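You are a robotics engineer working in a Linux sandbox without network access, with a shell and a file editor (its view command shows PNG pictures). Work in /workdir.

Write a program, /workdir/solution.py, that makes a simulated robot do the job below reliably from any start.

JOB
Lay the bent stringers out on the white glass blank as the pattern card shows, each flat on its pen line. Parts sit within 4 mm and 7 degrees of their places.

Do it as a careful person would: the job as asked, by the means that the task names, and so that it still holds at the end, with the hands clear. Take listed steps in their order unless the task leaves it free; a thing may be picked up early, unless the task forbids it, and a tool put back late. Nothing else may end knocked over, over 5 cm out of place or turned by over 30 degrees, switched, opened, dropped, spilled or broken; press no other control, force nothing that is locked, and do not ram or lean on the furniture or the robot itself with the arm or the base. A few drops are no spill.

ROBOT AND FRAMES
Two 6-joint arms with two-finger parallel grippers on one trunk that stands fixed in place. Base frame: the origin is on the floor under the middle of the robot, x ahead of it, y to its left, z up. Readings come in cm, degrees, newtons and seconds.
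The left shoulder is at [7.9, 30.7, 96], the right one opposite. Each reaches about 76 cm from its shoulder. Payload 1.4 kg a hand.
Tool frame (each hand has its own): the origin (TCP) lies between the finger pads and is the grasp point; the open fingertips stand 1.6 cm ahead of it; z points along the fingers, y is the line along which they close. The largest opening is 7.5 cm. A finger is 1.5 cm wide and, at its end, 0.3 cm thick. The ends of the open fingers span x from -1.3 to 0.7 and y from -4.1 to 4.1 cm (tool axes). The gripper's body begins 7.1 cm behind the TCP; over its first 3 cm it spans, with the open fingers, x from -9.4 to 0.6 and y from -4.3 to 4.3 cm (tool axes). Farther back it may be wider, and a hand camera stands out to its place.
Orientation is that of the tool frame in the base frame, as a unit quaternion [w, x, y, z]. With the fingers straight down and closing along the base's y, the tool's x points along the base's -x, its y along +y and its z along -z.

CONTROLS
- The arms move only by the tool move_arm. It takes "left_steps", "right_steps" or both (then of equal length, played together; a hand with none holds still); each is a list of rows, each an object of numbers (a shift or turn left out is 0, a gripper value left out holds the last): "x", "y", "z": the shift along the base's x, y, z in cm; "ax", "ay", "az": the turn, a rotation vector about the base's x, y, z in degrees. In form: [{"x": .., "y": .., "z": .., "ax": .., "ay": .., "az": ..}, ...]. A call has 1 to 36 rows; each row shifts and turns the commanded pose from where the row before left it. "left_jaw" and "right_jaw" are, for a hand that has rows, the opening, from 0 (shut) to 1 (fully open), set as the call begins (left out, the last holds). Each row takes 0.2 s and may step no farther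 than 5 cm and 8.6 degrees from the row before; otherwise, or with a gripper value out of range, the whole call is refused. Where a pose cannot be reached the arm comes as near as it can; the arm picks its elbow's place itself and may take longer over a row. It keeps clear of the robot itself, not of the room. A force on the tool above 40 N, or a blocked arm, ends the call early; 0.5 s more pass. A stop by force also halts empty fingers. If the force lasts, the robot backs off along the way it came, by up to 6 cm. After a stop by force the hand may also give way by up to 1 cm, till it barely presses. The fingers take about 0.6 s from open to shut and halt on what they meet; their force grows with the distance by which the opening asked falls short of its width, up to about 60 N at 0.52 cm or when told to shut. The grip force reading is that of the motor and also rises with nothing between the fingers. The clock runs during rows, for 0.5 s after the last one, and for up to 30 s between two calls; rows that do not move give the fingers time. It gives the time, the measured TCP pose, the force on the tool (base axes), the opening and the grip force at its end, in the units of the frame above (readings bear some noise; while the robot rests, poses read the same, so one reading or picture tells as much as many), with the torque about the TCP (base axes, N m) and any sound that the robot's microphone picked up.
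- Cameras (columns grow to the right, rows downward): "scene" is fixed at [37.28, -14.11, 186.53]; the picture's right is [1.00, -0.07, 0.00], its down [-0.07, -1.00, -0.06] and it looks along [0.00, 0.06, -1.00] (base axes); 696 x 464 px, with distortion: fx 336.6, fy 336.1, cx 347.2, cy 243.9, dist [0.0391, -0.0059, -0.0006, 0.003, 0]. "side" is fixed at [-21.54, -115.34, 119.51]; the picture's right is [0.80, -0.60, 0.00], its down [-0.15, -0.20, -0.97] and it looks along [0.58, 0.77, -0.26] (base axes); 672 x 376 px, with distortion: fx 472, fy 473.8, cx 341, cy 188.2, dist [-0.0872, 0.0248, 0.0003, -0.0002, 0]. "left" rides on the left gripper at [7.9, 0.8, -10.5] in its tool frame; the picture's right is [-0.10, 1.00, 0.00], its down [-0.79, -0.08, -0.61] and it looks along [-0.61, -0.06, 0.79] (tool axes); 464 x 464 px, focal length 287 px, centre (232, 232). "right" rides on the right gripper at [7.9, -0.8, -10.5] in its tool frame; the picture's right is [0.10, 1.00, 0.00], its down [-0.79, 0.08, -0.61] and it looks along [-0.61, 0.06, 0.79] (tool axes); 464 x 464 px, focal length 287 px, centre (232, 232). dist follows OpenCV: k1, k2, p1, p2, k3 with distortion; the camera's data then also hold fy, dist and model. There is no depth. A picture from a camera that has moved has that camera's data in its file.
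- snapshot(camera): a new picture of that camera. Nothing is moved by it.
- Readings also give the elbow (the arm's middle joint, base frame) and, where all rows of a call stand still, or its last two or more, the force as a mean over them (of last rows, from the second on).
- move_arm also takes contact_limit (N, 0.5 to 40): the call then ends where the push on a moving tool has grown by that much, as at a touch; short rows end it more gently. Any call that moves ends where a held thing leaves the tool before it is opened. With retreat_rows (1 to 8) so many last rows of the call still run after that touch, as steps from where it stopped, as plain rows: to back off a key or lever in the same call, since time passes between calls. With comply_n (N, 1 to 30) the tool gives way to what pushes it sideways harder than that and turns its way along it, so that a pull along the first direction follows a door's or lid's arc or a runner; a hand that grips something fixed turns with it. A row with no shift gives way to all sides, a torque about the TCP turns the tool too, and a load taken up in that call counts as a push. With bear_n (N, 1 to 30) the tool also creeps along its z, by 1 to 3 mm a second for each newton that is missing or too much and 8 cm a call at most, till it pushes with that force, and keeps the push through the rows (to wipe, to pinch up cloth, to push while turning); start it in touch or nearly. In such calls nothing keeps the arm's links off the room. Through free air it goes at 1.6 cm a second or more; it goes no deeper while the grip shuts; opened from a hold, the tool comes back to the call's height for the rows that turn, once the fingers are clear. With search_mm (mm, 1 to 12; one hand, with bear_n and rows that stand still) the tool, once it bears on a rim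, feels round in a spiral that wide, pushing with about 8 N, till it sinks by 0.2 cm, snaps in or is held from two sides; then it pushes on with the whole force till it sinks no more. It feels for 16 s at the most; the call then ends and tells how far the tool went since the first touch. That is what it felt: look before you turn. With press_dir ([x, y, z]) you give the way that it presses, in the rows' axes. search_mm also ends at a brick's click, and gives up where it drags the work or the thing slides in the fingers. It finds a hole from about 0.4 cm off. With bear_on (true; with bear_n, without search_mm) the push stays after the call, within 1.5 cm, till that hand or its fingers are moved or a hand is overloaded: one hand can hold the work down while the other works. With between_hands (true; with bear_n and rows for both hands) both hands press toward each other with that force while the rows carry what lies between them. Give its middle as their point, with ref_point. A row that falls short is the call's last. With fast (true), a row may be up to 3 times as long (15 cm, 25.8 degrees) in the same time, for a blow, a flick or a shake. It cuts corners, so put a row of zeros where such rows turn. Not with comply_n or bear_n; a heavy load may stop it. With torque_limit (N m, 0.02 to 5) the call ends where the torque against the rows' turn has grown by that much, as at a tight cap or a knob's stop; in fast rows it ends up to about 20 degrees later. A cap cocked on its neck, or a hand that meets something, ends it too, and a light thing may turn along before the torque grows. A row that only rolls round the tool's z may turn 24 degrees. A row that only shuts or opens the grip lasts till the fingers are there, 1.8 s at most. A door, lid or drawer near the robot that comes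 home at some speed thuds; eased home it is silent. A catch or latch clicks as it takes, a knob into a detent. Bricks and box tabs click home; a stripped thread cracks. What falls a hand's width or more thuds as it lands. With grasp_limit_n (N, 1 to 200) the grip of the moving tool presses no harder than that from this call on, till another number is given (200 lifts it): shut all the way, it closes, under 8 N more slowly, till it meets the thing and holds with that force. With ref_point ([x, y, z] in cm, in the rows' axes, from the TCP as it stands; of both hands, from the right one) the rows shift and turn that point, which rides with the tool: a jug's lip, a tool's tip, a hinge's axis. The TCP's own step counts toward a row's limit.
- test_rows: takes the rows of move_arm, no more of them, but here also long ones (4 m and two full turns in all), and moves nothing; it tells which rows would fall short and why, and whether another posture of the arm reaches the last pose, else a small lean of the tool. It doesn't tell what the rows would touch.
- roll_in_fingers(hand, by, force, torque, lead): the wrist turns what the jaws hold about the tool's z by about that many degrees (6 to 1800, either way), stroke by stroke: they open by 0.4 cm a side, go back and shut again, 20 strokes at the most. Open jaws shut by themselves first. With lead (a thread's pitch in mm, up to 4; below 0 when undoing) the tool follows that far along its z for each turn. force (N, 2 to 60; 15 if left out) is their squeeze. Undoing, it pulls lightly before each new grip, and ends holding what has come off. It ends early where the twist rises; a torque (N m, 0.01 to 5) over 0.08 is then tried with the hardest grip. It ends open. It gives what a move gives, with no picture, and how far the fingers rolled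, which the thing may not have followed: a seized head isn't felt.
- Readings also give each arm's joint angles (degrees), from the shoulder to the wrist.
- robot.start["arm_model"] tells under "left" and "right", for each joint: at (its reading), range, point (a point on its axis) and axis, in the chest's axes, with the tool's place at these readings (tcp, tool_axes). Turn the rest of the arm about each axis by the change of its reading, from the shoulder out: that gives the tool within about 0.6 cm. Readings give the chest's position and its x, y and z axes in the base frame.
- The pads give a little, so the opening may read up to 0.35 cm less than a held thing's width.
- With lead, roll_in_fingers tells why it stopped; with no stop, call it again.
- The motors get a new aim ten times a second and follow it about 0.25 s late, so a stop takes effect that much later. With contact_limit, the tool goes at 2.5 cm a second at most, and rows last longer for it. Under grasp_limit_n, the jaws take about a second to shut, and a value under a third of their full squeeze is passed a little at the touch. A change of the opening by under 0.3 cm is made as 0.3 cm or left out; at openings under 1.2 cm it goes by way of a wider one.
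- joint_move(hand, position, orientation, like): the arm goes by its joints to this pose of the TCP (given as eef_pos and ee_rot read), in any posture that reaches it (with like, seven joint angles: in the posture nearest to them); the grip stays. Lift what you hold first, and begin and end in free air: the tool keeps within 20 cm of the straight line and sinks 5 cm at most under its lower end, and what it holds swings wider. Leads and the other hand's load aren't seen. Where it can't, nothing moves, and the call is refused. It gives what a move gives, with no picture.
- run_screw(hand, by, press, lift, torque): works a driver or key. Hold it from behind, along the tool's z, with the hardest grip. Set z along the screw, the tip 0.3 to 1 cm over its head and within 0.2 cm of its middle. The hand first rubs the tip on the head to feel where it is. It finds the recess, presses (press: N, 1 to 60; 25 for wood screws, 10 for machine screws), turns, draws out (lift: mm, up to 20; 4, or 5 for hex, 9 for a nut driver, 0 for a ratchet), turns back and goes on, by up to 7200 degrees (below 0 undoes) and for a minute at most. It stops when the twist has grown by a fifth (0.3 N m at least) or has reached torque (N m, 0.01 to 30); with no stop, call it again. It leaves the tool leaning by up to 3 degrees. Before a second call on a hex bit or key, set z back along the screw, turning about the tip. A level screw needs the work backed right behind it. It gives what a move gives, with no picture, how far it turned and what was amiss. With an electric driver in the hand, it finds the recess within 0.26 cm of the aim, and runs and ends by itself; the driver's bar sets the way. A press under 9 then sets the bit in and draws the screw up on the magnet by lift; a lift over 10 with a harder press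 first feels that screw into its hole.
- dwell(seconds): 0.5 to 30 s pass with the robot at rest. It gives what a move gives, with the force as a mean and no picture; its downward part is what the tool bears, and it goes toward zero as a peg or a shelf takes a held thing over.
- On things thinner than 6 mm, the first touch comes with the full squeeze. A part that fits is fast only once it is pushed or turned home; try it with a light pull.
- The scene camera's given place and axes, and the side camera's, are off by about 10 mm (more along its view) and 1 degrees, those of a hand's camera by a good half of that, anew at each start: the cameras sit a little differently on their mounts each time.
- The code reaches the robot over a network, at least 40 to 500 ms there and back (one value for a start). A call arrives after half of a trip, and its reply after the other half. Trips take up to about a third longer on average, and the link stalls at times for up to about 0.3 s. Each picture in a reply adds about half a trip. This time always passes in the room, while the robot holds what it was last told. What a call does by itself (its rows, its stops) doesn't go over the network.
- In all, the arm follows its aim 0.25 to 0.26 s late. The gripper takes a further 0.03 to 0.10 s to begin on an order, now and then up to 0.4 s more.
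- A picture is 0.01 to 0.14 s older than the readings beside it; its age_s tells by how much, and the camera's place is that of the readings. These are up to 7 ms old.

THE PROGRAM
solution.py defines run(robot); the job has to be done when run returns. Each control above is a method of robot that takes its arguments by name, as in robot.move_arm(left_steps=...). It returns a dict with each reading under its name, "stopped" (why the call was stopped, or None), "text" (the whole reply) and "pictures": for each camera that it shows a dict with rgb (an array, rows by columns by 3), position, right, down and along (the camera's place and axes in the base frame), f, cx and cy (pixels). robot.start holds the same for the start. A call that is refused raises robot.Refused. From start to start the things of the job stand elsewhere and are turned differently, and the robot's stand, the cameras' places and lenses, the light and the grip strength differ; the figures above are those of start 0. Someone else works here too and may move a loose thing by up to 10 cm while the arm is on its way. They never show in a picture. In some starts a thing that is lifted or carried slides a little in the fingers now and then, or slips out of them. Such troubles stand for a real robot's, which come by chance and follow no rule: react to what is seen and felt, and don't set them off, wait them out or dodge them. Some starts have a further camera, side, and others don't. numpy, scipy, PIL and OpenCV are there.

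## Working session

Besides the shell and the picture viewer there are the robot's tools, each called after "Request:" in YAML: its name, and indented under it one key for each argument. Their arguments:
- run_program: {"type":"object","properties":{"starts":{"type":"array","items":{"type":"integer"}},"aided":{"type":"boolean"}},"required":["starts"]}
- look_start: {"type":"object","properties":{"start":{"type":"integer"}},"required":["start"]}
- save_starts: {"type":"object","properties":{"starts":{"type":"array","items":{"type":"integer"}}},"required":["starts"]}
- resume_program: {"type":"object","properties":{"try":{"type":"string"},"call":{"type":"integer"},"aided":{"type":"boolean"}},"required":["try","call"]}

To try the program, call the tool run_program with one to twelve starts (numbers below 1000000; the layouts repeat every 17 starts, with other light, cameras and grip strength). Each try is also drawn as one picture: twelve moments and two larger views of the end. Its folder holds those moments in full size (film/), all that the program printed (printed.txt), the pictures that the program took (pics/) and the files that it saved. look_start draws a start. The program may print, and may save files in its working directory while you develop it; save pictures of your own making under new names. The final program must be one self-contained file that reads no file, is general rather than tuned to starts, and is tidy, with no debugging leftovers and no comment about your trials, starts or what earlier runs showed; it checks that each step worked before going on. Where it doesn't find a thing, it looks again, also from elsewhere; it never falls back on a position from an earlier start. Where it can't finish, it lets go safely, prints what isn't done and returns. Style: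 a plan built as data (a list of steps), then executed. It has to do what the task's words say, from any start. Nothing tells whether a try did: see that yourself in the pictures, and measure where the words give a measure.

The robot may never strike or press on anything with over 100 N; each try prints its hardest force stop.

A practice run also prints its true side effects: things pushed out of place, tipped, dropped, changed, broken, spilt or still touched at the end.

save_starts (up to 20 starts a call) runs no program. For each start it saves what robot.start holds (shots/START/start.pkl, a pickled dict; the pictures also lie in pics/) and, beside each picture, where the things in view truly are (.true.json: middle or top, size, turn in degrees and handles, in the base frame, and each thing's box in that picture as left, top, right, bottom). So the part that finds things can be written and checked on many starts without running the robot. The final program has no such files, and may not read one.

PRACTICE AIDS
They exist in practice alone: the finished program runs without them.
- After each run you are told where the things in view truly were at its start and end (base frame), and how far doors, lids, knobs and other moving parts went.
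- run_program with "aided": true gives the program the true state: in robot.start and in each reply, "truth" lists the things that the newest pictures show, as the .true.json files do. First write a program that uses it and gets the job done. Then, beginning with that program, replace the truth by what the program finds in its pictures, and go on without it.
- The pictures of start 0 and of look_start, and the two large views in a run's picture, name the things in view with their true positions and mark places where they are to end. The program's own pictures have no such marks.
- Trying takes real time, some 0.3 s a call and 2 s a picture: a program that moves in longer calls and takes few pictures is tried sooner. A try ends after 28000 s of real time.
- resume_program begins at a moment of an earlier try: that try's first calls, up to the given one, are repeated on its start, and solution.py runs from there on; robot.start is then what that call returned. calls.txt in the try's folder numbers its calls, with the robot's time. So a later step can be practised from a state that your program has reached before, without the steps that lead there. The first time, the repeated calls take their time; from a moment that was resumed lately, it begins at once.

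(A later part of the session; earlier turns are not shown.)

```bash
cd /workdir/dev && sed -n 145,180p p3_world.py; cat p4_parts.py
```

```text
        view.T, mount = self.camera_model(view, self.x)[0], self.mount(view.hand)
        mask = behind_beam(view).astype(np.uint8)
        for side in (1, -1):
            for piece in finger_outline(side, view.opening):
                fill_hull(mask, view.project(piece, mount))
        for front, half, low in ((1.4, 2.6 + view.opening / 2, -5.7), (0.8, 4.5, -7.0)):
            fill_hull(mask, view.project(list(itertools.product((-9, front), (-half, half), (low, -9))), mount))
        view.hidden = cv2.dilate(mask, disc(margin))

    def covered(self, name, P, eye, outline=False):
        """Whether the blank or a slab hides points of another thing, or is the white ground of its white outline."""
        hidden = np.zeros(len(P), bool)
        for other in {"blank", *SIDE} - {name}:
            T = inv(self.pose(other))
            Q, E = apply(T, P), apply(T, eye)
            through = abs(Q + (E - Q) * (-Q[:, 2:] / (E[2] - Q[:, 2:])))[:, :2].max(1)
            hidden |= (Q[:, 2] < -0.2) & (np.minimum(through, abs(Q[:, :2]).max(1)) < 11.7)
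            hidden |= outline & (Q[:, 2] > 0.6) & (through < 11.7)
        return hidden

    def edges(self, view, name, T, thing_pose, reach_of):
        """Looks for a thing's marks near where they should show; also counts its outline's and other marks that should."""
        found, due = [], np.zeros(2, int)
        for local, ways, span, contrast, weight in self.things[name].marks(apply(inv(thing_pose), T[:3, 3])):
            P, ways = apply(thing_pose, local), ways @ thing_pose[:3, :3].T
            far = np.linalg.norm(P - T[:3, 3], axis=1)
            show = (sample(view.blind, view.project(P, T), 1, True) == 0) & ((P - T[:3, 3]) @ T[:3, 2] > 3) & (far < 55)
            show &= ~self.covered(name, P, T[:3, 3], span is None)
            if not show.any():
                continue
            local, P, ways, weight = local[show], P[show], ways[show], (weight * show)[show]
            normal = Across(view, P, ways, 0, T).normal
            reach = reach_of(pixel_jacobian(view, T, P, normal))
            if span is None:
                depth = np.clip(reach / 2, 3, 20).astype(int)
                cut = Across(view, P, ways, int(reach.max() + depth.max() / 2) + 2, T)


# ------------------------------------------------------------ the stringers

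CHANNEL = {"black": 0, "red": 1, "orange": 1, "green": 2, "blue": 3}
COLOURS = [(0.4, 0.9, 0.26), (2.27, 0.5, 0.18), (-1.92, 0.5, 0.22)]    # hue, its range, usual strength
UNSEEN = np.float32(200)
SHAPES = {kind: line - line.mean(0) for kind, line in PATTERN}


class Relief:
    """A map of the heights of the table, mat, blank, slabs and ribs; the card's ground counts as very high."""

    CELL, CORNER, SIZE = 0.1, np.array([0.0, -90.0]), (1000, 1700)

    def __init__(self, world):
        self.map = np.full(self.SIZE, TABLE, np.float32)
        for name in ("mat", "left", "right", "blank"):
            self.fixed = self.map.copy()
            if name in world.things:
                T = world.pose(name)
                self.fill(T, world.things[name].rim)
                for x, y, hx, hy in world.things[name].ribs:
                    self.fill(T, rectangle(hx, hy, RIB_HEIGHT, (x, y)))
        self.table = world.pose("mat") if "mat" in world.things else planar(*world.middle() - (4, 0), 0, TABLE)
        self.card = world.card()
        self.fill(self.card, rectangle(25, CARD_HALF + 0.4, 30.0, (24.6, 0)))

    def cells(self, P):
        return (P[..., 1::-1] - self.CORNER[::-1]) / self.CELL

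    def fill(self, T, rim):
        P, mask = apply(T, rim), np.zeros(self.SIZE, np.uint8)
        fill_hull(mask, self.cells(P))
        i, j = np.nonzero(mask)
        xy = np.c_[i, j] * self.CELL + self.CORNER
        self.map[i, j] = np.maximum(self.map[i, j], P[0, 2] - (xy - P[0, :2]) @ T[:2, 2] / T[2, 2])

    def height(self, P, heights=None):
        return sample(self.map if heights is None else heights, self.cells(np.asarray(P)), TABLE, True)


def plane_to_picture(view, corner, cell, z):
    """The homography from the cells (column along y, row along x) of a level grid to a hand camera's pixels."""
    K = np.array([[view.f[0], 0, view.centre[0]], [0, view.f[1], view.centre[1]], [0, 0, 1]])
    return K @ view.T[:3, :3].T @ np.c_[(0, cell, 0), (cell, 0, 0), np.r_[corner, z] - view.T[:3, 3]]


def mark_rods(view, relief):
    """Gives a located view, for each colour and pixel, its evidence of a rod, how much that counts, and above what height."""
    size = view.log.shape[::-1]
    ground = np.full(view.log.shape, TABLE, np.float32)
    walls = np.zeros(view.log.shape, np.uint8)
    for z in TABLE + np.arange(0.05, 3.0, 0.1):
        top = cv2.warpPerspective(relief.map, plane_to_picture(view, relief.CORNER, relief.CELL, z), size,
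                                  flags=cv2.INTER_NEAREST, borderValue=TABLE)
        ground[top > z], walls[top > z] = z, top[top > z] > z + 0.13
    rays = view.rays()
    depth = (view.T[2, 3] - TABLE) / np.maximum(-rays[..., 2], 0.01)
    x, y, _ = apply(inv(relief.table), view.T[:3, 3] + rays * depth[..., None]).transpose(2, 0, 1)
    ground[(ground > TABLE + 2.9) | (view.hidden > 0) | (depth > 46) | (x > TABLE_BACK) | (abs(y) > TABLE_HALF)] = UNSEEN
    low = ground < TABLE + 0.3
    steps = cv2.morphologyEx(ground, cv2.MORPH_GRADIENT, disc(3)) > 0.12
    walls[x < 0.3 - TABLE_FRONT] = 1
    view.ground = [np.where(cv2.dilate(walls | (steps & low), disc(2)) > 0, UNSEEN, ground)] + [ground] * 3

    rgb = view.rgb.astype(np.float32)
    logs = np.log(blur(rgb, 0.7) + 0.06 * np.percentile(rgb, 99) + 4)
    chroma = logs - np.roll(logs, -1, 2)
    chroma -= (cv2.medianBlur(np.clip(chroma * 100 + 128, 0, 255).astype(np.uint8), 21) - 127.5) / 100
    strength, hue = np.hypot(chroma[..., 0], chroma[..., 1]), np.arctan2(chroma[..., 1], chroma[..., 0])
    colours = [strength / usual * np.clip(1 + (span - abs(wrap(hue - h))) / 0.4, 0, 1) for h, span, usual in COLOURS]
    grey = rgb.mean(2) + 3
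    dark = (1 - grey / cv2.morphologyEx(blur(grey, 0.7), cv2.MORPH_CLOSE, disc(7))) / 0.6
    usual = cv2.medianBlur(np.clip(grey, 0, 255).astype(np.uint8), 15) + 0.5
    odd = abs(blur(grey, 0.4) - usual) / usual / 0.22
    width = np.clip(2 * ROD * view.f[0] / (depth - 1), 1, 6)
    view.rods = [ridges(e.astype(np.float32), width) for e in [np.where(low, odd, dark)] + colours]
    view.rods[0] *= np.clip(2 - blur(strength, 1.0) / 0.09, 0, 1)
    near = np.clip(1.7 - depth / 40, 0, 1)
    votes = [cv2.dilate(vote(e), disc(1)) for e in view.rods]
    view.yes = [(100 * near * v).astype(np.uint8) for v in votes]
    view.say = [(100 * near * (1 - 0.55 * low * (1 - votes[0]))).astype(np.uint8)] + [(100 * near).astype(np.uint8)] * 3


def ridges(image, width, sigma=1.5):
    """How much each pixel looks like the middle of a bright line that wide; 1 for a line of height 1."""
    smooth = blur(image, sigma)
    xx, yy, xy, x, y = (cv2.Sobel(smooth, -1, i, j, scale=s) for i, j, s in
                        ((2, 0, 0.25), (0, 2, 0.25), (1, 1, 0.25), (1, 0, 0.125), (0, 1, 0.125)))
    root = np.hypot((xx - yy) / 2, xy)
    across, along = root - (xx + yy) / 2, -root - (xx + yy) / 2
    spread = sigma ** 2 + 0.9 + width ** 2 / 12
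    height = (across - 0.5 * abs(along)) * spread ** 1.5 * 2.5 / width
    off_middle = np.hypot(x, y) / np.maximum(across, 1e-6)
    return (np.maximum(height, 0) * np.clip(1.6 - off_middle / 1.2, 0, 1)).astype(np.float32)


def vote(evidence):
    return np.clip((evidence - 0.25) / 0.3, 0, 1)


class Sweep:
    """For each colour, how well the views agree on a rod at each point above a rectangle of the table."""

    CELL, LEVELS, DOUBT = 0.17, 24, 0.25

    def __init__(self, views, low, high):
        self.origin = np.r_[low, TABLE + 0.1]
        rows, columns = ((np.asarray(high) - low) / self.CELL + 1).astype(int)
        self.agreed = np.zeros((4, rows, columns, self.LEVELS), np.float32)
        for level in range(self.LEVELS):
            z = self.origin[2] + level * self.CELL
            sums = np.zeros((6, rows, columns), np.uint16)
            for view in views:
                H = plane_to_picture(view, low, self.CELL, z)
                front = np.add.outer(H[2, 1] * np.arange(rows) + H[2, 2], H[2, 0] * np.arange(columns)) > 0
                seen = [ground < z for ground in view.ground[:2]]
                for total, image, k in zip(sums, view.yes + view.say[:2], (0, 1, 1, 1, 0, 1)):
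                    total += front * cv2.warpPerspective(image * seen[k], H, (columns, rows),
                                                         flags=cv2.WARP_INVERSE_MAP | cv2.INTER_LINEAR)
            self.agreed[..., level] = (sums[:4] / 100 + self.DOUBT) / (sums[[4, 5, 5, 5]] / 100 + 1)

    def cloud(self, channel):
        """The points at which the views agree best."""
        agreed = self.agreed[channel]
        found = agreed.max(2) > 0.56
        return np.c_[np.argwhere(found), agreed[found].argmax(1)] * self.CELL + self.origin

    def guesses(self, kind, count=40):
        """Parts laid through random triples of the cloud's points, two on one leg and one on the next; the best ones."""
        cloud, shape, random = self.cloud(CHANNEL[kind]), SHAPES[kind], np.random.default_rng(0)
        if len(cloud) < 12:
            return []
        anchors = random.permutation(cloud)[:2500]
        near = cKDTree(anchors).query(anchors, 260, distance_upper_bound=5.5)[1]
        agreed = np.pad(self.agreed[CHANNEL[kind]], 1, constant_values=self.DOUBT)
        samples = along_lines([shape], 0.3, 0.2)[0]
        scores, poses = np.zeros(len(anchors)), np.tile(np.eye(4), (len(anchors), 1, 1))
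        bends = list(itertools.product(range(1, len(shape) - 1), (1, -1)))
        for k, order in bends * (120 // len(bends)):
            x, leg = unit(shape[k + order] - shape[k]), unit(shape[k - order] - shape[k])
            y = unit(leg - (leg @ x) * x)
            b, c = anchors[near[np.arange(len(near)), random.integers((near < len(near)).sum(1), size=(2, len(near)))]] - anchors
            u = units(b)
            v = c - (c * u).sum(1, keepdims=True) * u
            along = (c * u).sum(1) - np.linalg.norm(v, axis=1) * (leg @ x) / (leg @ y)
            u, along = u * np.sign(-along)[:, None], -abs(along)
            T = poses_of(np.stack([u, units(v), np.cross(u, units(v))], 2), anchors + u * along[:, None])
            some = np.flatnonzero((np.linalg.norm(b, axis=1) > 1) & (np.linalg.norm(v, axis=1) > 0.8) & (abs(T[:, 2, 2]) > 0.6))
            T = T[some] @ inv(pose(np.c_[x, y, np.cross(x, y)], shape[k]))
            cells = np.round((T[:, :3, :3] @ samples.T + T[:, :3, 3:] - self.origin[:, None]) / self.CELL).astype(int) + 1
            score = agreed[tuple(np.clip(cells[:, i], 0, agreed.shape[i] - 1) for i in range(3))].mean(1)
            better = score > scores[some]
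            scores[some[better]], poses[some[better]] = score[better], T[better]
        left, parts = np.argsort(-scores)[:(scores > 0.42).sum()], []
        P = apply(poses, samples[::2])
        while len(left) and len(parts) < count:
            parts.append(Part(kind, poses[left[0]]))
            left = left[line_distance(P[left], parts[-1].line()).max(1) > 0.9]
        return parts


def line_distance(P, line):
    """The distance of points from a polyline."""
    a, d = line[:-1], np.diff(line, axis=0)
    D = np.asarray(P)[..., None, :] - a
    t = np.clip((D * d).sum(-1) / ((d * d).sum(-1) + 1e-9), 0, 1)
    return np.linalg.norm(D - t[..., None] * d, axis=-1).min(-1)


def rigid_fit(P, Q):
    """The pose that best carries the points P to Q."""
    u, _, v = np.linalg.svd((Q - Q.mean(0)).T @ (P - P.mean(0)))
    R = u @ np.diag([1, 1, np.linalg.det(u @ v)]) @ v
    return pose(R, Q.mean(0) - R @ P.mean(0))


def overhang(P, middle):
    """How far, seen from above, a point lies outside the hull of others; below zero inside."""
    return -cv2.pointPolygonTest(cv2.convexHull(P[:, :2].astype(np.float32)), tuple(middle[:2]), True)


class Part:
    """A stringer and where it lies."""

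    def __init__(self, kind, T):
        self.kind, self.T, self.shape = kind, T, SHAPES[kind]
        self.samples, self.ways, self.legs = along_lines([self.shape], 0.25, 0.35)
        self.merit, self.stale, self.fresh, self.target = 1.0, False, False, None

    def line(self):
        return apply(self.T, self.shape)

    def points(self):
        return along_lines([self.line()], 0.2, 0)[0]

    def distance(self, other):
        """How near two parts come to each other, seen from above."""
        return line_distance(self.points()[:, :2], other.line()[:, :2]).min()

    def height_over(self, other):
        """How much higher than another part this one is where they cross, or None."""
        P, Q = self.points(), other.points()
        far, k = cKDTree(Q[:, :2]).query(P[:, :2])
        return (P[:, 2] - Q[k, 2])[far < 0.3].max() if far.min() < 0.3 else None

    def rests_on(self, relief):
        """Whether the part could lie so: on top of things or under the blank, neither sunk nor afloat."""
        P = self.points()
        gaps = P[:, 2] - ROD - relief.height(P)
        return P[:, 2].min() > TABLE - 0.9 and gaps.min() < 0.9 and np.percentile(P[:, 2] - relief.height(P, relief.fixed), 20) > -0.3

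    def balanced(self, relief, others):
        """Whether the part's middle is borne by what it touches."""
        P = self.points()
        touching = P[:, 2] - relief.height(P) < ROD + 0.45
        for other in others:
            touching |= line_distance(P, other.line()) < 0.55
        return touching.any() and overhang(P[touching], P.mean(0)) < 0.8

    def seen_in(self, view, P):
        uv = view.project(P)
        return (sample(view.ground[CHANNEL[self.kind]], uv, UNSEEN, True) < P[:, 2] + 0.12) \
            & ((P - view.T[:3, 3]) @ view.T[:3, 2] > 3)

    def fit(self, views, reaches=(0.35, 0.2, 0.12), spread=(0.1, 0.1, 0.1, 0.3, 0.3, 0.3), frame=None):
        """Moves the part onto its lines in the views; the spread tells how far it may turn and shift in the frame."""
        frame = pose(None, self.T[:3, 3]) if frame is None else frame
        x, first = np.zeros(6), inv(frame) @ self.T
        for reach in reaches:
            H = np.diag(np.array(spread, float) ** -2)
            g = H @ x
            P, ways = apply(self.T, self.samples), self.ways @ self.T[:3, :3].T
            for view in views:
                show = self.seen_in(view, P)
                if show.sum() < 3:
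                    continue
                scale = view.f[0] / np.linalg.norm(P[show] - view.T[:3, 3], axis=1)
                pixels = np.maximum(reach * scale, 1.5)
                cut = Across(view, P[show], ways[show], int(pixels.max()) + 2, spread=1)
                response = sample(view.rods[CHANNEL[self.kind]], cut.places, 0).mean(2)
                offset, height = cut.peaks(response, response > 0.3, pixels)
                J = pixel_jacobian(view, view.T, P[show], cut.normal) @ adjoint(frame)
                w = vote(height) / (1 + (2 * offset / pixels) ** 2) / (0.4 + 0.002 * scale ** 2 * show.sum() ** 0.5)
                H += J.T @ (J * w[:, None])
                g -= J.T @ (w * offset)
            x -= np.linalg.solve(H, g)
            self.T = frame @ twist(x) @ first
        return self

    def track(self, view, spread, frame):
        """Finds the part in one view, within some spreads of its pose; gives the share of it that shows there."""
        steps = np.random.default_rng(0).normal(size=(6000, 6)) * np.linspace(0, 1.6, 6000)[:, None]
        T = frame @ poses_of(Rotation.from_rotvec((steps * spread)[:, :3]).as_matrix(), (steps * spread)[:, 3:]) \
            @ inv(frame) @ self.T
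        uv = view.project(apply(T, self.samples[::2]))
        evidence = blur(cv2.dilate(vote(view.rods[CHANNEL[self.kind]]), disc(1)), 1.0)
        evidence[view.hidden > 0] = 0.5
        self.T = T[np.argmax(sample(evidence, uv, 0.5).mean(1) - 0.006 * (steps ** 2).sum(1))]
        self.fit([view], (0.25, 0.15, 0.1), spread, frame)
        total, count = self.votes([view])
        shares = (np.bincount(self.legs, total) + 0.5) / (np.bincount(self.legs, count) + 1.0)
        return min(total.sum() / (count.sum() + 1.0), shares.min() + 0.3)

    def votes(self, views, taken=None):
        """For each sample point the views' votes for a rod, and all their votes."""
        P, k = apply(self.T, self.samples), CHANNEL[self.kind]
        sums = np.zeros((2, len(P)))
        for i, view in enumerate(views):
            show = self.seen_in(view, P)
            if show.any():
                uv = view.project(P)
                if taken is not None:
                    show &= sample(taken[i], uv, 1, True) == 0
                sums += [show * sample(image, uv, 0) / 100 for image in (view.yes[k], view.say[k])]
        return sums

    def support(self, views, taken=None):
        """The length (cm) on each leg that the views bear out, and the whole length that they speak against."""
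        total, count = self.votes(views, taken)
        agreed, weight = total / (count + 1e-6), np.minimum(count / min(len(views), 1.6), 1)
        return (0.25 * np.bincount(self.legs, weight * np.clip(agreed / 0.4 - 0.75, 0, 1)),
                0.25 * (weight * np.clip(1.5 - agreed / 0.4, 0, 1)).sum())


def find_parts(views, relief, low, high, known=()):
    """The stringers, besides the known ones, that the views show within a rectangle of the table."""
    sweep = Sweep(views, low, high)
    taken = [np.zeros(view.log.shape, np.uint8) for view in views]
    options = [guess.fit(views) for kind in SHAPES for guess in sweep.guesses(kind)]
    options = [part for part in options if part.rests_on(relief)]

    def merit(part):
        legs, against = part.support(views, taken)
        part.bent = np.sort(legs)[-2] > 0.7 and against < 0.3 * legs.sum()
        part.merit = (legs.sum() - 1.5 * against) / (0.25 * len(part.samples))
        return legs.sum() - 1.5 * against + 2 * part.bent - 2.5

    def take(part):
        for view, mask in zip(views, taken):
            view.draw(mask, part.line(), 4)

    for part in known:
        take(part)
    chosen = []
    while options:
        merits = [merit(part) for part in options]
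        best = options[int(np.argmax(merits))]
        if max(merits) > 0:
            chosen.append(best)
            take(best)
        options = [part for part, m in zip(options, merits) if m > 0 and part is not best]
    return [part for part in chosen if part.bent
            and (part.merit > 0.8 or part.balanced(relief, [other for other in [*chosen, *known] if other is not part]))]
```

```bash
cd /workdir/dev && cat p5_arm.py p6_grasp.py
```

```text
# -------------------------------------------------------------------- arms

TOUCH = 9.0
CAMERA_PLACE = np.array([7.9, 0.0, -10.45])


def box_distance(P, low, high):
    return np.linalg.norm(np.maximum(np.maximum(low - P, P - high), 0), axis=-1)


def room(hand, tools, opening, card, load=np.zeros((0, 3))):
    """For each tool pose, the least distance of the wrist, hand and load from the card, the robot and the table."""
    w = opening / 2
    balls = np.array([[-1.8, w + 1.5, -5.2, 3.0], [-1.8, -w - 1.5, -5.2, 3.0], [-1.8, 2.3, -8.3, 3.0], [-1.8, -2.3, -8.3, 3.0],
                      [-7.0, 2.3, -8.3, 3.0], [-7.0, -2.3, -8.3, 3.0], [8.4, 0.8 * SIDE[hand], -11.3, 2.3],
                      [3.0, 0.0, -12.5, 1.5], [-CRANK, 0.0, -12.5, 3.2], [-CRANK, 0.0, -17.0, 3.5],
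                      [-0.8, w + 0.3, -1.8, 1.7], [-0.8, -w - 0.3, -1.8, 1.7], [5.3, 0, -6.5, 0], [2.7, 0, -2.5, 0],
                      *flat(load)])
    a = ik(hand, tools)[0]
    forearm = Rotation.from_euler("ZY", np.c_[a[:, 0], a[:, 1:4].sum(1)]).as_matrix()
    wrist = apply(tools, [(-CRANK, 0, -HAND)]) + np.stack([7.0 * forearm[..., 0], WRIST * forearm[..., 2]], 1)
    centres, radii = np.concatenate([wrist, apply(tools, balls[:, :3])], 1), np.r_[3.9, 4.0, balls[:, 3]]
    on_card = apply(inv(card @ pose(ry(CARD_LEAN))), centres)
    gaps = np.min([box_distance(on_card, (0, -CARD_HALF, -5), (30, CARD_HALF, CARD_HEIGHT)),
                   box_distance(centres, *BEAM), box_distance(abs(centres), *SHOULDER) - SHOULDER_RADIUS,
                   card[0, 3] + 14.0 - centres[..., 0]], 0)
    return np.minimum((gaps - radii).min(1), (centres[:, :12, 2] - radii[:12]).min(1) - TABLE - 1.0)


def fingertips(opening):
    return np.array([(x, y * (opening / 2 + 0.27), TIP) for x in (-0.55, 0.55) for y in (-1, 1)])


def row(a, b):
    """The move_arm row that leads from pose a to pose b."""
    values = np.r_[b[:3, 3] - a[:3, 3], np.degrees(rotvec(b[:3, :3] @ a[:3, :3].T))]
    return dict(zip(("x", "y", "z", "ax", "ay", "az"), map(float, values)))


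def rows_between(a, b, step, turn):
    far, angle = gap(a, b)
    return int(max(far / step, angle / turn)) + 1


def joint_path(hand, a, b):
    """Joint angles on the way from a to b, without a, a row apart."""
    probe = [fk(hand, a + (b - a) * t) for t in np.linspace(0, 1, 9)]
    rows = np.max([np.divide(gap(p, q), (3.3, 7.5)) for p, q in zip(probe, probe[1:])])
    return [a + (b - a) * t for t in np.linspace(0, 1, int(rows * 8) + 2)[1:]]


class Trouble(Exception):
    """A step did not work."""


class FellShort(Trouble):
    """An arm could not follow its rows."""


def play(paths, opening=None, **options):
    """Commands each arm's poses together, a row each."""
    robot = next(iter(paths)).robot
    if opening is not None:
        options.update({arm.hand + "_jaw": opening / JAW for arm in paths})
    for first in range(0, max(map(len, paths.values())), 36):
        ways = {arm: [arm.command] + path[first:first + 36] for arm, path in paths.items()}
        reply = robot.move_arm(**{arm.hand + "_steps": [row(a, b) for a, b in zip(way, way[1:])]
                                  for arm, way in ways.items()}, **options)
        short = "out of reach" in reply["text"]
        for arm, way in ways.items():
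            arm.read(reply)
            arm.command = arm.reading if reply["stopped"] or short else way[-1]
        if reply["stopped"]:
            raise Trouble(f"the arm stopped: {reply['stopped']}")
        if short:
            raise FellShort("the arm fell short of its pose")


def slide(goals, step, still=1, **options):
    """Takes each arm straight to its commanded pose."""
    count = max(rows_between(arm.command, goal, step, 5.0) for arm, goal in goals.items())
    play({arm: [between(arm.command, goal, min(k / count, 1)) for k in range(1, count + still + 1)]
          for arm, goal in goals.items()}, **options)


class Arm:
    """One arm. It is aimed with true tool poses, which the world's model turns into what the joints must read."""

    CLEAR = TABLE + 4.4

    def __init__(self, robot, world, hand):
        self.robot, self.world, self.hand = robot, world, hand
        self.read(robot.start)
        self.command = self.reading
        self.error, self.load = np.eye(4), np.zeros((0, 3))
        self.rest = pose(rz(0.8 * SIDE[hand]) @ DOWN, (21.0, 46.0 * SIDE[hand], 96.0))

    def read(self, reply):
        self.reading = read_pose(reply, self.hand)
        self.joints = ik(self.hand, self.reading)[0]
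        self.opening = reply[self.hand + "_width"]
        self.force = np.array(reply[self.hand + "_contact_force"])

    def tool(self):
        return self.error @ self.world.tool(self.hand, self.joints)

    def aim(self, T):
        return self.world.reading_for(self.hand, inv(self.error) @ T)

    def jaws(self, opening, squeeze=200.0):
        play({self: [self.command] * 2}, opening, grasp_limit_n=squeeze)

    def slide(self, T, step=1.5, **options):
        """Goes straight to a true pose."""
        slide({self: self.aim(T)}, step, **options)

    def nudge(self, T, step=1.0, **options):
        """Changes the command by what the tool lacks of a true pose, so that the joints' friction is made up for."""
        goal = self.aim(T)
        turn = goal[:3, :3] @ self.reading[:3, :3].T
        slide({self: pose(turn @ self.command[:3, :3], self.command[:3, 3] + goal[:3, 3] - self.reading[:3, 3])}, step, **options)

    def settle(self, T, tolerance, tries=4):
        """Nudges the tool until it is at a true pose."""
        for _ in range(tries):
            far, angle = gap(self.tool(), T)
            if far < tolerance and angle < 12 * tolerance:
                break
            self.nudge(T)

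    def touch_down(self, T):
        """Lowers the fingertips to a true pose, and on or back till they bear lightly on the ground."""
        give = np.clip(math.dist(abs(T[:2, 3]), SHOULDER[0, :2]) ** 2 / 50000, 0.015, 0.05)
        self.nudge(raised(T, -TOUCH * give), 0.6)
        for _ in range(4):
            if abs(self.force[2] - TOUCH) < 4.5 or self.tool()[2, 3] < T[2, 3] - 0.4:
                break
            slide({self: raised(self.command, (self.force[2] - TOUCH) * give)}, 1.0)

    def cleared(self, T, opening=JAW):
        """The pose, raised if need be so that the fingers and their load pass over all that lies on the table."""
        return raised(T, max(0, self.CLEAR - apply(T, np.vstack([fingertips(opening), self.load]))[:, 2].min()))

    def room(self, tools, opening=JAW):
        return room(self.hand, np.array(tools), opening, self.world.card(), self.load)

    def route(self, goal, opening, skip):
        """Poses on a way that keeps the hand clear of the room, by way of a high pose if need be or if told to skip."""
        a, b = np.clip(ik(self.hand, self.command)[0], *(LIMITS[self.hand] + (0.06, -0.06)).T), ik(self.hand, goal)[0]
        wanted = min(2.5, self.room([self.command, goal], opening).min() - 0.3)
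        drawn_in = np.radians([-5, 5, -5, 0])
        ways = [[a, b]] + [[a, np.r_[(a[0] + b[0]) / 2, np.radians(high), 0, (a[5] + b[5]) / 2], b]
                           for high in ((25, 5, -35), (10, 0, -25), (0, 0, -10), (-10, 5, -2))]
        best = None
        for way in ways[skip:] + [[a, np.r_[a[0], drawn_in, a[5]], np.r_[b[0], drawn_in, b[5]], b]]:
            path = [self.cleared(fk(self.hand, q), opening) for p, r in zip(way, way[1:]) for q in joint_path(self.hand, p, r)]
            lack = wanted - self.room(path, opening).min()
            if best is None or lack < best[0]:
                best = lack, path
            if lack <= 0:
                break
        path = [self.command] + best[1] + [goal]
        return [between(p, q, (k + 1) / n) for p, q in zip(path, path[1:])
                for n in [rows_between(p, q, 4.6, 8.4)] for k in range(n)]

    def travel(self, T, opening=None, onward=None):
        """Goes through free air to a true pose, and from there straight onward to another."""
        if gap(self.cleared(self.tool(), self.opening), self.tool())[0] > 0.6:
            self.slide(self.cleared(self.tool(), self.opening), still=0)
        self.error = np.eye(4)
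        ending = [between(self.aim(T), self.aim(T if onward is None else onward), t)
                  for t in ((1, 1) if onward is None else (0, 0.4, 0.8, 1, 1))]
        for skip in (0, 1, 2):
            try:
                play({self: self.route(self.aim(T), opening or self.opening, skip) + ending}, opening)
            except FellShort:
                note("short", self.hand, self.reading[:3, 3], T[:3, 3])
                continue
            if gap(self.reading, ending[-1])[0] < 3:
                return
            self.command = self.reading
        raise FellShort(f"the {self.hand} arm cannot get to its pose")

    def look_pose(self, target, distance, azimuth):
        """A free pose that shows the target, as near as may be to the given distance and direction."""
        R = rz(azimuth) @ LOOK_TURNS
        T = poses_of(R, target - (R @ (CAMERA_PLACE + distance * LOOK_SCALES * unit([-0.42, 0, 0.91]))[..., None])[..., 0])
        sight = np.linspace(target, apply(T, [CAMERA_PLACE])[:, 0], 12)
        free = (self.room(T) > 2.5) & (box_distance(sight, *BEAM).min(0) > 1.5)
        return next(iter(T[free & (ik(self.hand, T)[1] > 0.12) & (T[:, 2, 3] > 81)]), None)

    def picture(self):
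        picture = self.robot.snapshot(camera=self.hand)["pictures"][self.hand]
        return hand_view(picture, self.hand, self.opening, self.world.nominal[self.hand])


LOOK_CHOICES = sorted(itertools.product(np.radians(np.arange(-180, 180, 15)), np.radians([0, 10, -10, 20, -20, -30]),
                                        np.radians([0, 12, -12, 24, -24]), (1, 0.85, 1.15)),
                      key=lambda c: abs(c[0]) + 2 * abs(c[1]) + 2.5 * abs(c[2]) + 2 * abs(c[3] - 1))
LOOK_TURNS = np.array([rz(yaw) @ ry(pitch) @ rx(roll) @ DOWN for yaw, pitch, roll, _ in LOOK_CHOICES])
LOOK_SCALES = np.array(LOOK_CHOICES)[:, 3:]


# ------------------------------------------------------ planning the grasps

OPENINGS, LET_GO = (1.7, 1.2), 1.3
DEEPEST, DROP, HOVER = 0.42, 0.12, 4.5
Move = namedtuple("Move", "cost part goal hand tool opening pressed grip")


def finger_profile(z):
    """The finger's back edge, front edge and thickness at a tool z."""
    return [np.interp(-z, -FINGER[:, 0], FINGER[:, k]) for k in (1, 2, 3)]


def underside(opening, margin):
    """Points on the lower surface of the space that the fingers sweep as they shut, grown by a margin."""
    points = []
    for z in (TIP, 1.3, 0.9, 0.4, -0.4):
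        back, front, thick = finger_profile(z)
        half = opening / 2 + thick + margin
        points += [(x, y, z) for x in np.linspace(back - margin, front + margin, 6 if z == TIP else 2)
                   for y in np.linspace(-half, half, 9)]
    return np.array(points)


def headroom(tools, points, relief):
    """How far each tool pose can sink before one of the points meets the relief."""
    P = apply(tools, points)
    return (P[..., 2] - relief.height(P)).min(-1)


def clearance(tools, opening, P):
    """For each tool pose, the distance of rods through the points P from the space that the fingers sweep."""
    x, y, z = apply(inv(tools), np.vstack([P, np.zeros(3)])).transpose(2, 0, 1)
    back, front, thick = finger_profile(z)
    return np.max([back - x, x - front, abs(y) - opening / 2 - thick, z - TIP], 0).min(1) - ROD


def points_near(part, others):
    P = np.vstack([other.points() for other in others] + [np.zeros((0, 3))])
    return P[line_distance(P[:, :2], part.line()[:, :2]) < 2.5]


class Grasps:
    """The ways to pinch a part across one of its legs, with what each is likely to cost."""

    def __init__(self, part, others, relief, misses):
        self.part, self.card = part, relief.card
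        found = [self.on_leg(leg, opening, points_near(part, others), relief)
                 for leg in range(len(part.shape) - 1) for opening in OPENINGS]
        self.cost, self.tools, self.openings, self.pressed, self.grips = (np.concatenate(a) for a in zip(*found))
        for miss in misses:
            self.cost += 1.5 * (np.linalg.norm(self.tools[:, :3, 3] - miss[:3, 3], axis=1) < 1.2)
        self.reach = {hand: self.reach_cost(hand, self.tools) for hand in SIDE}

    def on_leg(self, leg, opening, obstacles, relief):
        line = self.part.line()
        a, b = line[leg], line[leg + 1]
        length = np.linalg.norm(b - a)
        t, way, pitch, roll = np.array(list(itertools.product(
            np.linspace(0.7, length - 0.7, round(length / 0.35) - 2), (1, -1),
            np.radians(np.arange(-40, 41, 10)), np.radians([0, 15, -15])))).T
        u, spots = way[:, None] * unit(b - a), a + t[:, None] * unit(b - a)
        y = Rotation.from_rotvec(u * roll[:, None]).apply(units(np.cross((0, 0, -1.0), u)))
        down = np.cross(u, y)
        z = Rotation.from_rotvec(y * pitch[:, None]).apply(down)
        R = np.stack([np.cross(y, z), y, z], 2)
        corner = np.c_[-0.55 * np.sign(pitch), 0 * t, TIP + 0 * t]
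        tools = poses_of(R, spots - (R @ corner[..., None])[..., 0])
        sure, likely = (headroom(tools, underside(opening, margin), relief) for margin in (0.25, -0.1))
        ground = relief.height(apply(tools, underside(opening, -0.1)[:54])).reshape(-1, 6, 9).max(1)
        astride = np.ptp(ground, axis=1) > 0.3
        pressed = (likely < DEEPEST + 0.15) & ~astride
        depth = np.where(pressed, likely, np.clip(likely - 0.15, np.minimum(likely, 0.08), DEEPEST))
        tools = raised(tools, -depth)
        own = np.delete(along_lines([line], 0.2, 0)[0], along_lines([line], 0.2, 0)[2] == leg, 0)
        free = clearance(tools, opening, np.vstack([obstacles, own]))
        middle = apply(inv(tools), line.mean(0, keepdims=True))[:, 0]
        lean = np.arccos(-z[:, 2])
        cost = (2.5 * lean ** 2 + 1.5 * pitch ** 2 + 3 * abs(roll) + 0.12 * np.linalg.norm(middle, axis=1) + 0.2 * (middle[:, 0] < 0)
                + 5 * np.clip(0.8 - free, 0, 1) ** 2 + 3 * np.clip(depth + 0.1 - sure - 0.15 * pressed, 0, 0.6)
                + 10 * np.clip(0.08 - depth, 0, 1) + 0.5 * np.clip(1.2 - np.minimum(t, length - t), 0, 1)
                + 0.5 * (opening < OPENINGS[0]) + 2.5 * (astride & (likely < 0.3)))
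        keep = (free > 0.1) & (depth > -0.12) & (lean < 0.8)
        grips = poses_of(np.stack([u, y, down], 2), spots)
        return cost[keep], tools[keep], np.full(keep.sum(), opening), pressed[keep], grips[keep]

    def reach_cost(self, hand, tools):
        above = raised(tools, HOVER)
        margin = np.minimum(ik(hand, tools)[1], ik(hand, above)[1])
        cost, near = np.full(len(tools), np.inf), margin > 0.1
        if near.any():
            free = np.min([room(hand, T[near], OPENINGS[0], self.card) for T in (tools, above)], 0)
            cost[near] = np.where(free > 0.6, 12 * np.clip(0.35 - margin[near], 0, 1) ** 2 + 0.5 * np.clip(2.5 - free, 0, 2) ** 2, np.inf)
        return cost

    def best(self, goals, others):
        """The cheapest move that lays the part down as one of the goals (parts), or None."""
        moves = []
        for goal, hand in itertools.product(goals, SIDE):
            some = np.flatnonzero(np.isfinite(self.reach[hand]))
            if len(some):
                lays = goal.T @ inv(self.part.T) @ self.tools[some]
                cost = (self.cost[some] + self.reach[hand][some] + self.reach_cost(hand, lays)
                        + 2.5 * np.arccos(np.clip(-lays[:, 2, 2], -1, 1)) ** 2 + 6 * lays[:, 2, 1] ** 2)
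                cost[(clearance(lays, LET_GO, points_near(goal, others)) < 0.2) | (lays[:, 2, 2] > -0.65)] = np.inf
                k = some[cost.argmin()]
                moves.append(Move(cost.min(), self.part, goal, hand, self.tools[k], self.openings[k], self.pressed[k], self.grips[k]))
        return cheapest(moves)


def cheapest(moves):
    return min((move for move in moves if move and move.cost < np.inf), key=lambda move: move.cost, default=None)


def ways_to_lie(part, line):
    """The poses, as parts, in which a part covers a level polyline without being turned over."""
    goals = []
    for order in (line, line[::-1]):
        T = rigid_fit(part.shape, order)
        if abs(apply(T, part.shape) - order).max() < 0.2 and T[2, 2] * part.T[2, 2] > 0:
            goals.append(Part(part.kind, T))
    return goals


def misfit(part, line):
    """How far a part is from lying on a polyline: the shift (cm) of its middle or its ends, and its turn (degrees)."""
    def apart(goal):
        middles = [(part.shape.min(0) + part.shape.max(0)) / 2, part.samples.mean(0)]
        middle = np.linalg.norm(apply(part.T, middles) - apply(goal.T, middles), axis=1).max()
        ends = np.linalg.norm((part.line() - goal.line())[:, :2], axis=1).max()
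        return max(middle, 0.75 * ends), gap(part.T, goal.T)[1]

    return min(map(apart, ways_to_lie(part, line)), key=lambda g: g[0] + g[1] / 15, default=(np.inf, np.inf))


def parking_places(part, relief, allowed, count=150):
    """Random level poses, among the allowed ones, in which the part would rest firmly; the nearest first."""
    random, goals = np.random.default_rng(0), []
    upright = pose(rx(0 if part.T[2, 2] > 0 else np.pi))
    firm = max(-0.45, 0.7 * overhang(part.shape, part.samples.mean(0)))
    for x, y, turn in random.uniform((-13, -46, -np.pi), (12, 46, np.pi), (2500, 3)):
        T = relief.table @ planar(x, y, turn, 0) @ upright
        P = apply(T, np.vstack([part.shape, part.samples]))
        heights = relief.height(P)
        around = relief.height(P + np.array([[[0.5, 0.5, 0]], [[0.5, -0.5, 0]], [[-0.5, 0.5, 0]], [[-0.5, -0.5, 0]]]))
        if (around.max() < min(heights.max() + 0.12, TABLE + 2.5) and apply(inv(relief.table), P)[:, 0].min() > 2 - TABLE_FRONT
                and overhang(P[heights > heights.max() - 0.12], P.mean(0)) < firm and allowed(P)):
            goals.append(Part(part.kind, raised(T, heights.max() + ROD - T[2, 3])))
            if len(goals) == count:
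                break
    return sorted(goals, key=lambda goal: np.linalg.norm(goal.T[:2, 3] - (part.T[:2, 3] + relief.table[:2, 3]) / 2))


# ---------------------------------------------------------- moving the blank

LEAN, LIFT, INSET = math.radians(30), 1.4, 5.0


def squared(B):
    """The blank's pose with those of its axes that lie nearest to the robot's."""
    return B @ pose(rz(wrap(4 * heading(B)) / 4 - heading(B)))


def blank_grid(step):
    return flat(list(itertools.product(np.linspace(-BLANK_HALF, BLANK_HALF, round(2 * BLANK_HALF / step) + 1), repeat=2)))


def beyond_blank(B, P):
    """How far points lie outside the blank's outline; below zero inside."""
    return abs(apply(inv(B), P)[:, :2]).max(1) - BLANK_HALF


def resting_blank(x, y, turn, relief):
    """The pose in which the blank comes to rest with its middle there, and whether it neither rocks nor slopes much."""
    P = apply(planar(x, y, turn, 0), blank_grid(0.45))
    P[:, 2] = np.where(apply(inv(relief.table), P)[:, 0] > 0.5 - TABLE_FRONT, relief.height(P, relief.fixed), TABLE - 5)
    rows = np.c_[P[:, :2] - (x, y), np.ones(len(P))]
    planes = np.array([linprog((dx, dy, 1), -rows, -P[:, 2], bounds=(None, None)).x for dx in (-1.2, 1.2) for dy in (-1.2, 1.2)])
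    a, b, z = planes.mean(0)
    firm = np.ptp(planes[:, :2], axis=0).max() < 0.025 and math.hypot(a, b) < 0.14
    return pose(rot((b, -a, 0)) @ rz(turn), (x, y, z)) @ pose(None, (0, 0, BLANK_THICK)), firm


def outer_tip(hand):
    """The middle of the end of the open finger that faces away from the robot's middle."""
    return np.array([-0.05, SIDE[hand] * JAW / 2, TIP])


def outer_finger(hand):
    """Points on the end and the outside of that finger."""
    return np.array([(x, SIDE[hand] * (JAW / 2 + y), z) for z in (TIP, 1.2, 0.8, 0.4, 0, -0.6)
                     for back, front, thick in [finger_profile(z)]
                     for x in np.linspace(back, front, 5) for y in (0, thick)])


def blank_hold(B, hand, pitch, out=0.0, turn=(0, 0, 0)):
    """The tool's pose that leans outward and sets its outer fingertip against the foot of the blank's side."""
    s, B = SIDE[hand], squared(B)
    R = rot(turn) @ B[:3, :3] @ rot((-s * LEAN, pitch, 0)) @ DOWN
    return pose(R, apply(B, (0, s * (BLANK_HALF + out), -BLANK_THICK)) - R @ outer_tip(hand))


def hold_pitch(hand, places, card):
    """The least pitch of the tool with which a hand can hold and lift the blank at all these places, or None."""
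    for pitch in np.radians([0, -6, 6, -12, 12, -18, -24]):
        tools = np.array([raised(blank_hold(B, hand, pitch, out), up) for B in places for out in (1, -INSET) for up in (0, 4.5)])
        if ik(hand, tools)[1].min() > 0.06 and room(hand, tools, JAW, card).min() > 0.3:
            return pitch
    return None


def low_pose(B, relief):
    """The blank, leaning only sideways, as low as it can be carried there; if it tips, it soon meets the ground."""
    B, quarters = planar(*B[:2, 3], heading(squared(B)), 0), inv(squared(B)) @ B
    x, y = np.arange(-BLANK_HALF, BLANK_HALF, 0.4), np.linspace(-BLANK_HALF, BLANK_HALF, 57)
    under = [relief.height(apply(B, flat(list(itertools.product(x, y + dy)))), relief.fixed) for dy in np.arange(-2, 2.1)]
    ground = np.maximum(np.reshape(under, (-1, len(y))).max(0), TABLE + MAT_THICK)
    needed = ground + LIFT + 0.4 * (ground > TABLE + 0.5) * (abs(y) > 9)
    slope = min(np.linspace(-0.14, 0.14, 29), key=lambda a: (needed - a * y).max() + 2 * abs(a))
    return raised(B, (needed - slope * y).max() + BLANK_THICK) @ pose(rx(slope)) @ quarters


class Clasp:
    """Both hands, with the blank between their outer fingers."""

    def __init__(self, pitches, relief):
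        self.pitches, self.relief, self.inset, self.rise = pitches, relief, 0.0, {}
        self.shift, self.turn = ({arm: np.zeros(3) for arm in pitches} for _ in range(2))

    def set_off(self, B):
        """Works out how far above the blank's foot the fingertips come to stand beside it at B."""
        for arm, pitch in self.pitches.items():
            P = apply(blank_hold(B, arm.hand, pitch, 0.4), outer_finger(arm.hand))
            self.rise[arm] = max(-0.4, (self.relief.height(P, self.relief.fixed) - P[:, 2]).max())

    def hold(self, arm, B, out, up, turn=(0, 0, 0)):
        return raised(blank_hold(B, arm.hand, self.pitches[arm], out, turn), up + self.rise[arm])

    def go(self, B, out, up=0.0, step=0.5):
        """Commands the fingertips to so far outside and above their places on the blank at B."""
        slide({arm: arm.aim(shifted(self.hold(arm, B, out, up, self.turn[arm]), self.shift[arm]))
               for arm in self.pitches}, step, still=2)
        note("blank", self, B, out, up)

    def lacks(self, B, up):
        """What each fingertip lacks of its place."""
        return np.array([apply(self.hold(arm, B, 0, up), outer_tip(arm.hand)) - apply(arm.tool(), outer_tip(arm.hand))
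                         for arm in self.pitches])

    def make_up(self, B, up=0.0, shares=(0.7, 0.7, 0.8)):
        """Adds to the commands what the hands lack, except for the squeeze; tells whether they still hold."""
        lacks, across = self.lacks(B, up), squared(B)[:3, 1]
        inward = lacks @ across
        for arm, lack in zip(self.pitches, lacks - np.outer(inward - inward.mean(), across)):
            self.shift[arm] = np.clip(self.shift[arm] + lack * shares, -2, (2, 2, 4))
            turn = rotvec(self.hold(arm, B, 0, up)[:3, :3] @ arm.tool()[:3, :3].T)
            self.turn[arm] = np.clip(self.turn[arm] + 0.7 * turn, -0.2, 0.2)
        return inward[0] - inward[1] < 1.2 * self.inset

    def squeeze(self, B):
        """Closes in on the blank step by step, with the fingertips bearing only lightly on the table."""
        self.set_off(B)
        for _ in range(2):
            self.go(B, 0.9, 0.6, 1.0)
            self.make_up(B, 0.6)
        self.go(B, 0.9, -0.1)
        for self.inset in np.arange(0.0, INSET + 0.1):
            self.go(B, -self.inset, -0.1)
            self.make_up(B, shares=(0.6, 0, 0))
            for arm in self.pitches:
                self.shift[arm][2] += max(0, arm.force[2] - 5) / 20
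            if np.ptp([arm.force[1] for arm in self.pitches]) > 38:
                break

    def carry(self, B):
        """Takes the blank to a pose, and lifts on till neither hand hangs low."""
        for _ in range(4):
            self.go(B, -self.inset)
            if not self.make_up(B):
                raise Trouble("the blank slipped from the hands")
            if self.lacks(B, 0)[:, 2].max() < 0.4:
                break

    def release(self, B):
        """Lowers each hand till it bears on something, and takes the fingers off the blank."""
        for up in (0.7, 0.4, 0.1, -0.2):
            self.go(B, -self.inset, up, 0.3)
            for arm in self.pitches:
                self.shift[arm][2] += 0.3 * (arm.force[2] > 4)
        self.set_off(B)
        for arm in self.pitches:
            self.shift[arm][2], self.turn[arm][:] = 0, 0
        self.go(B, 0.9, 0.1)
```

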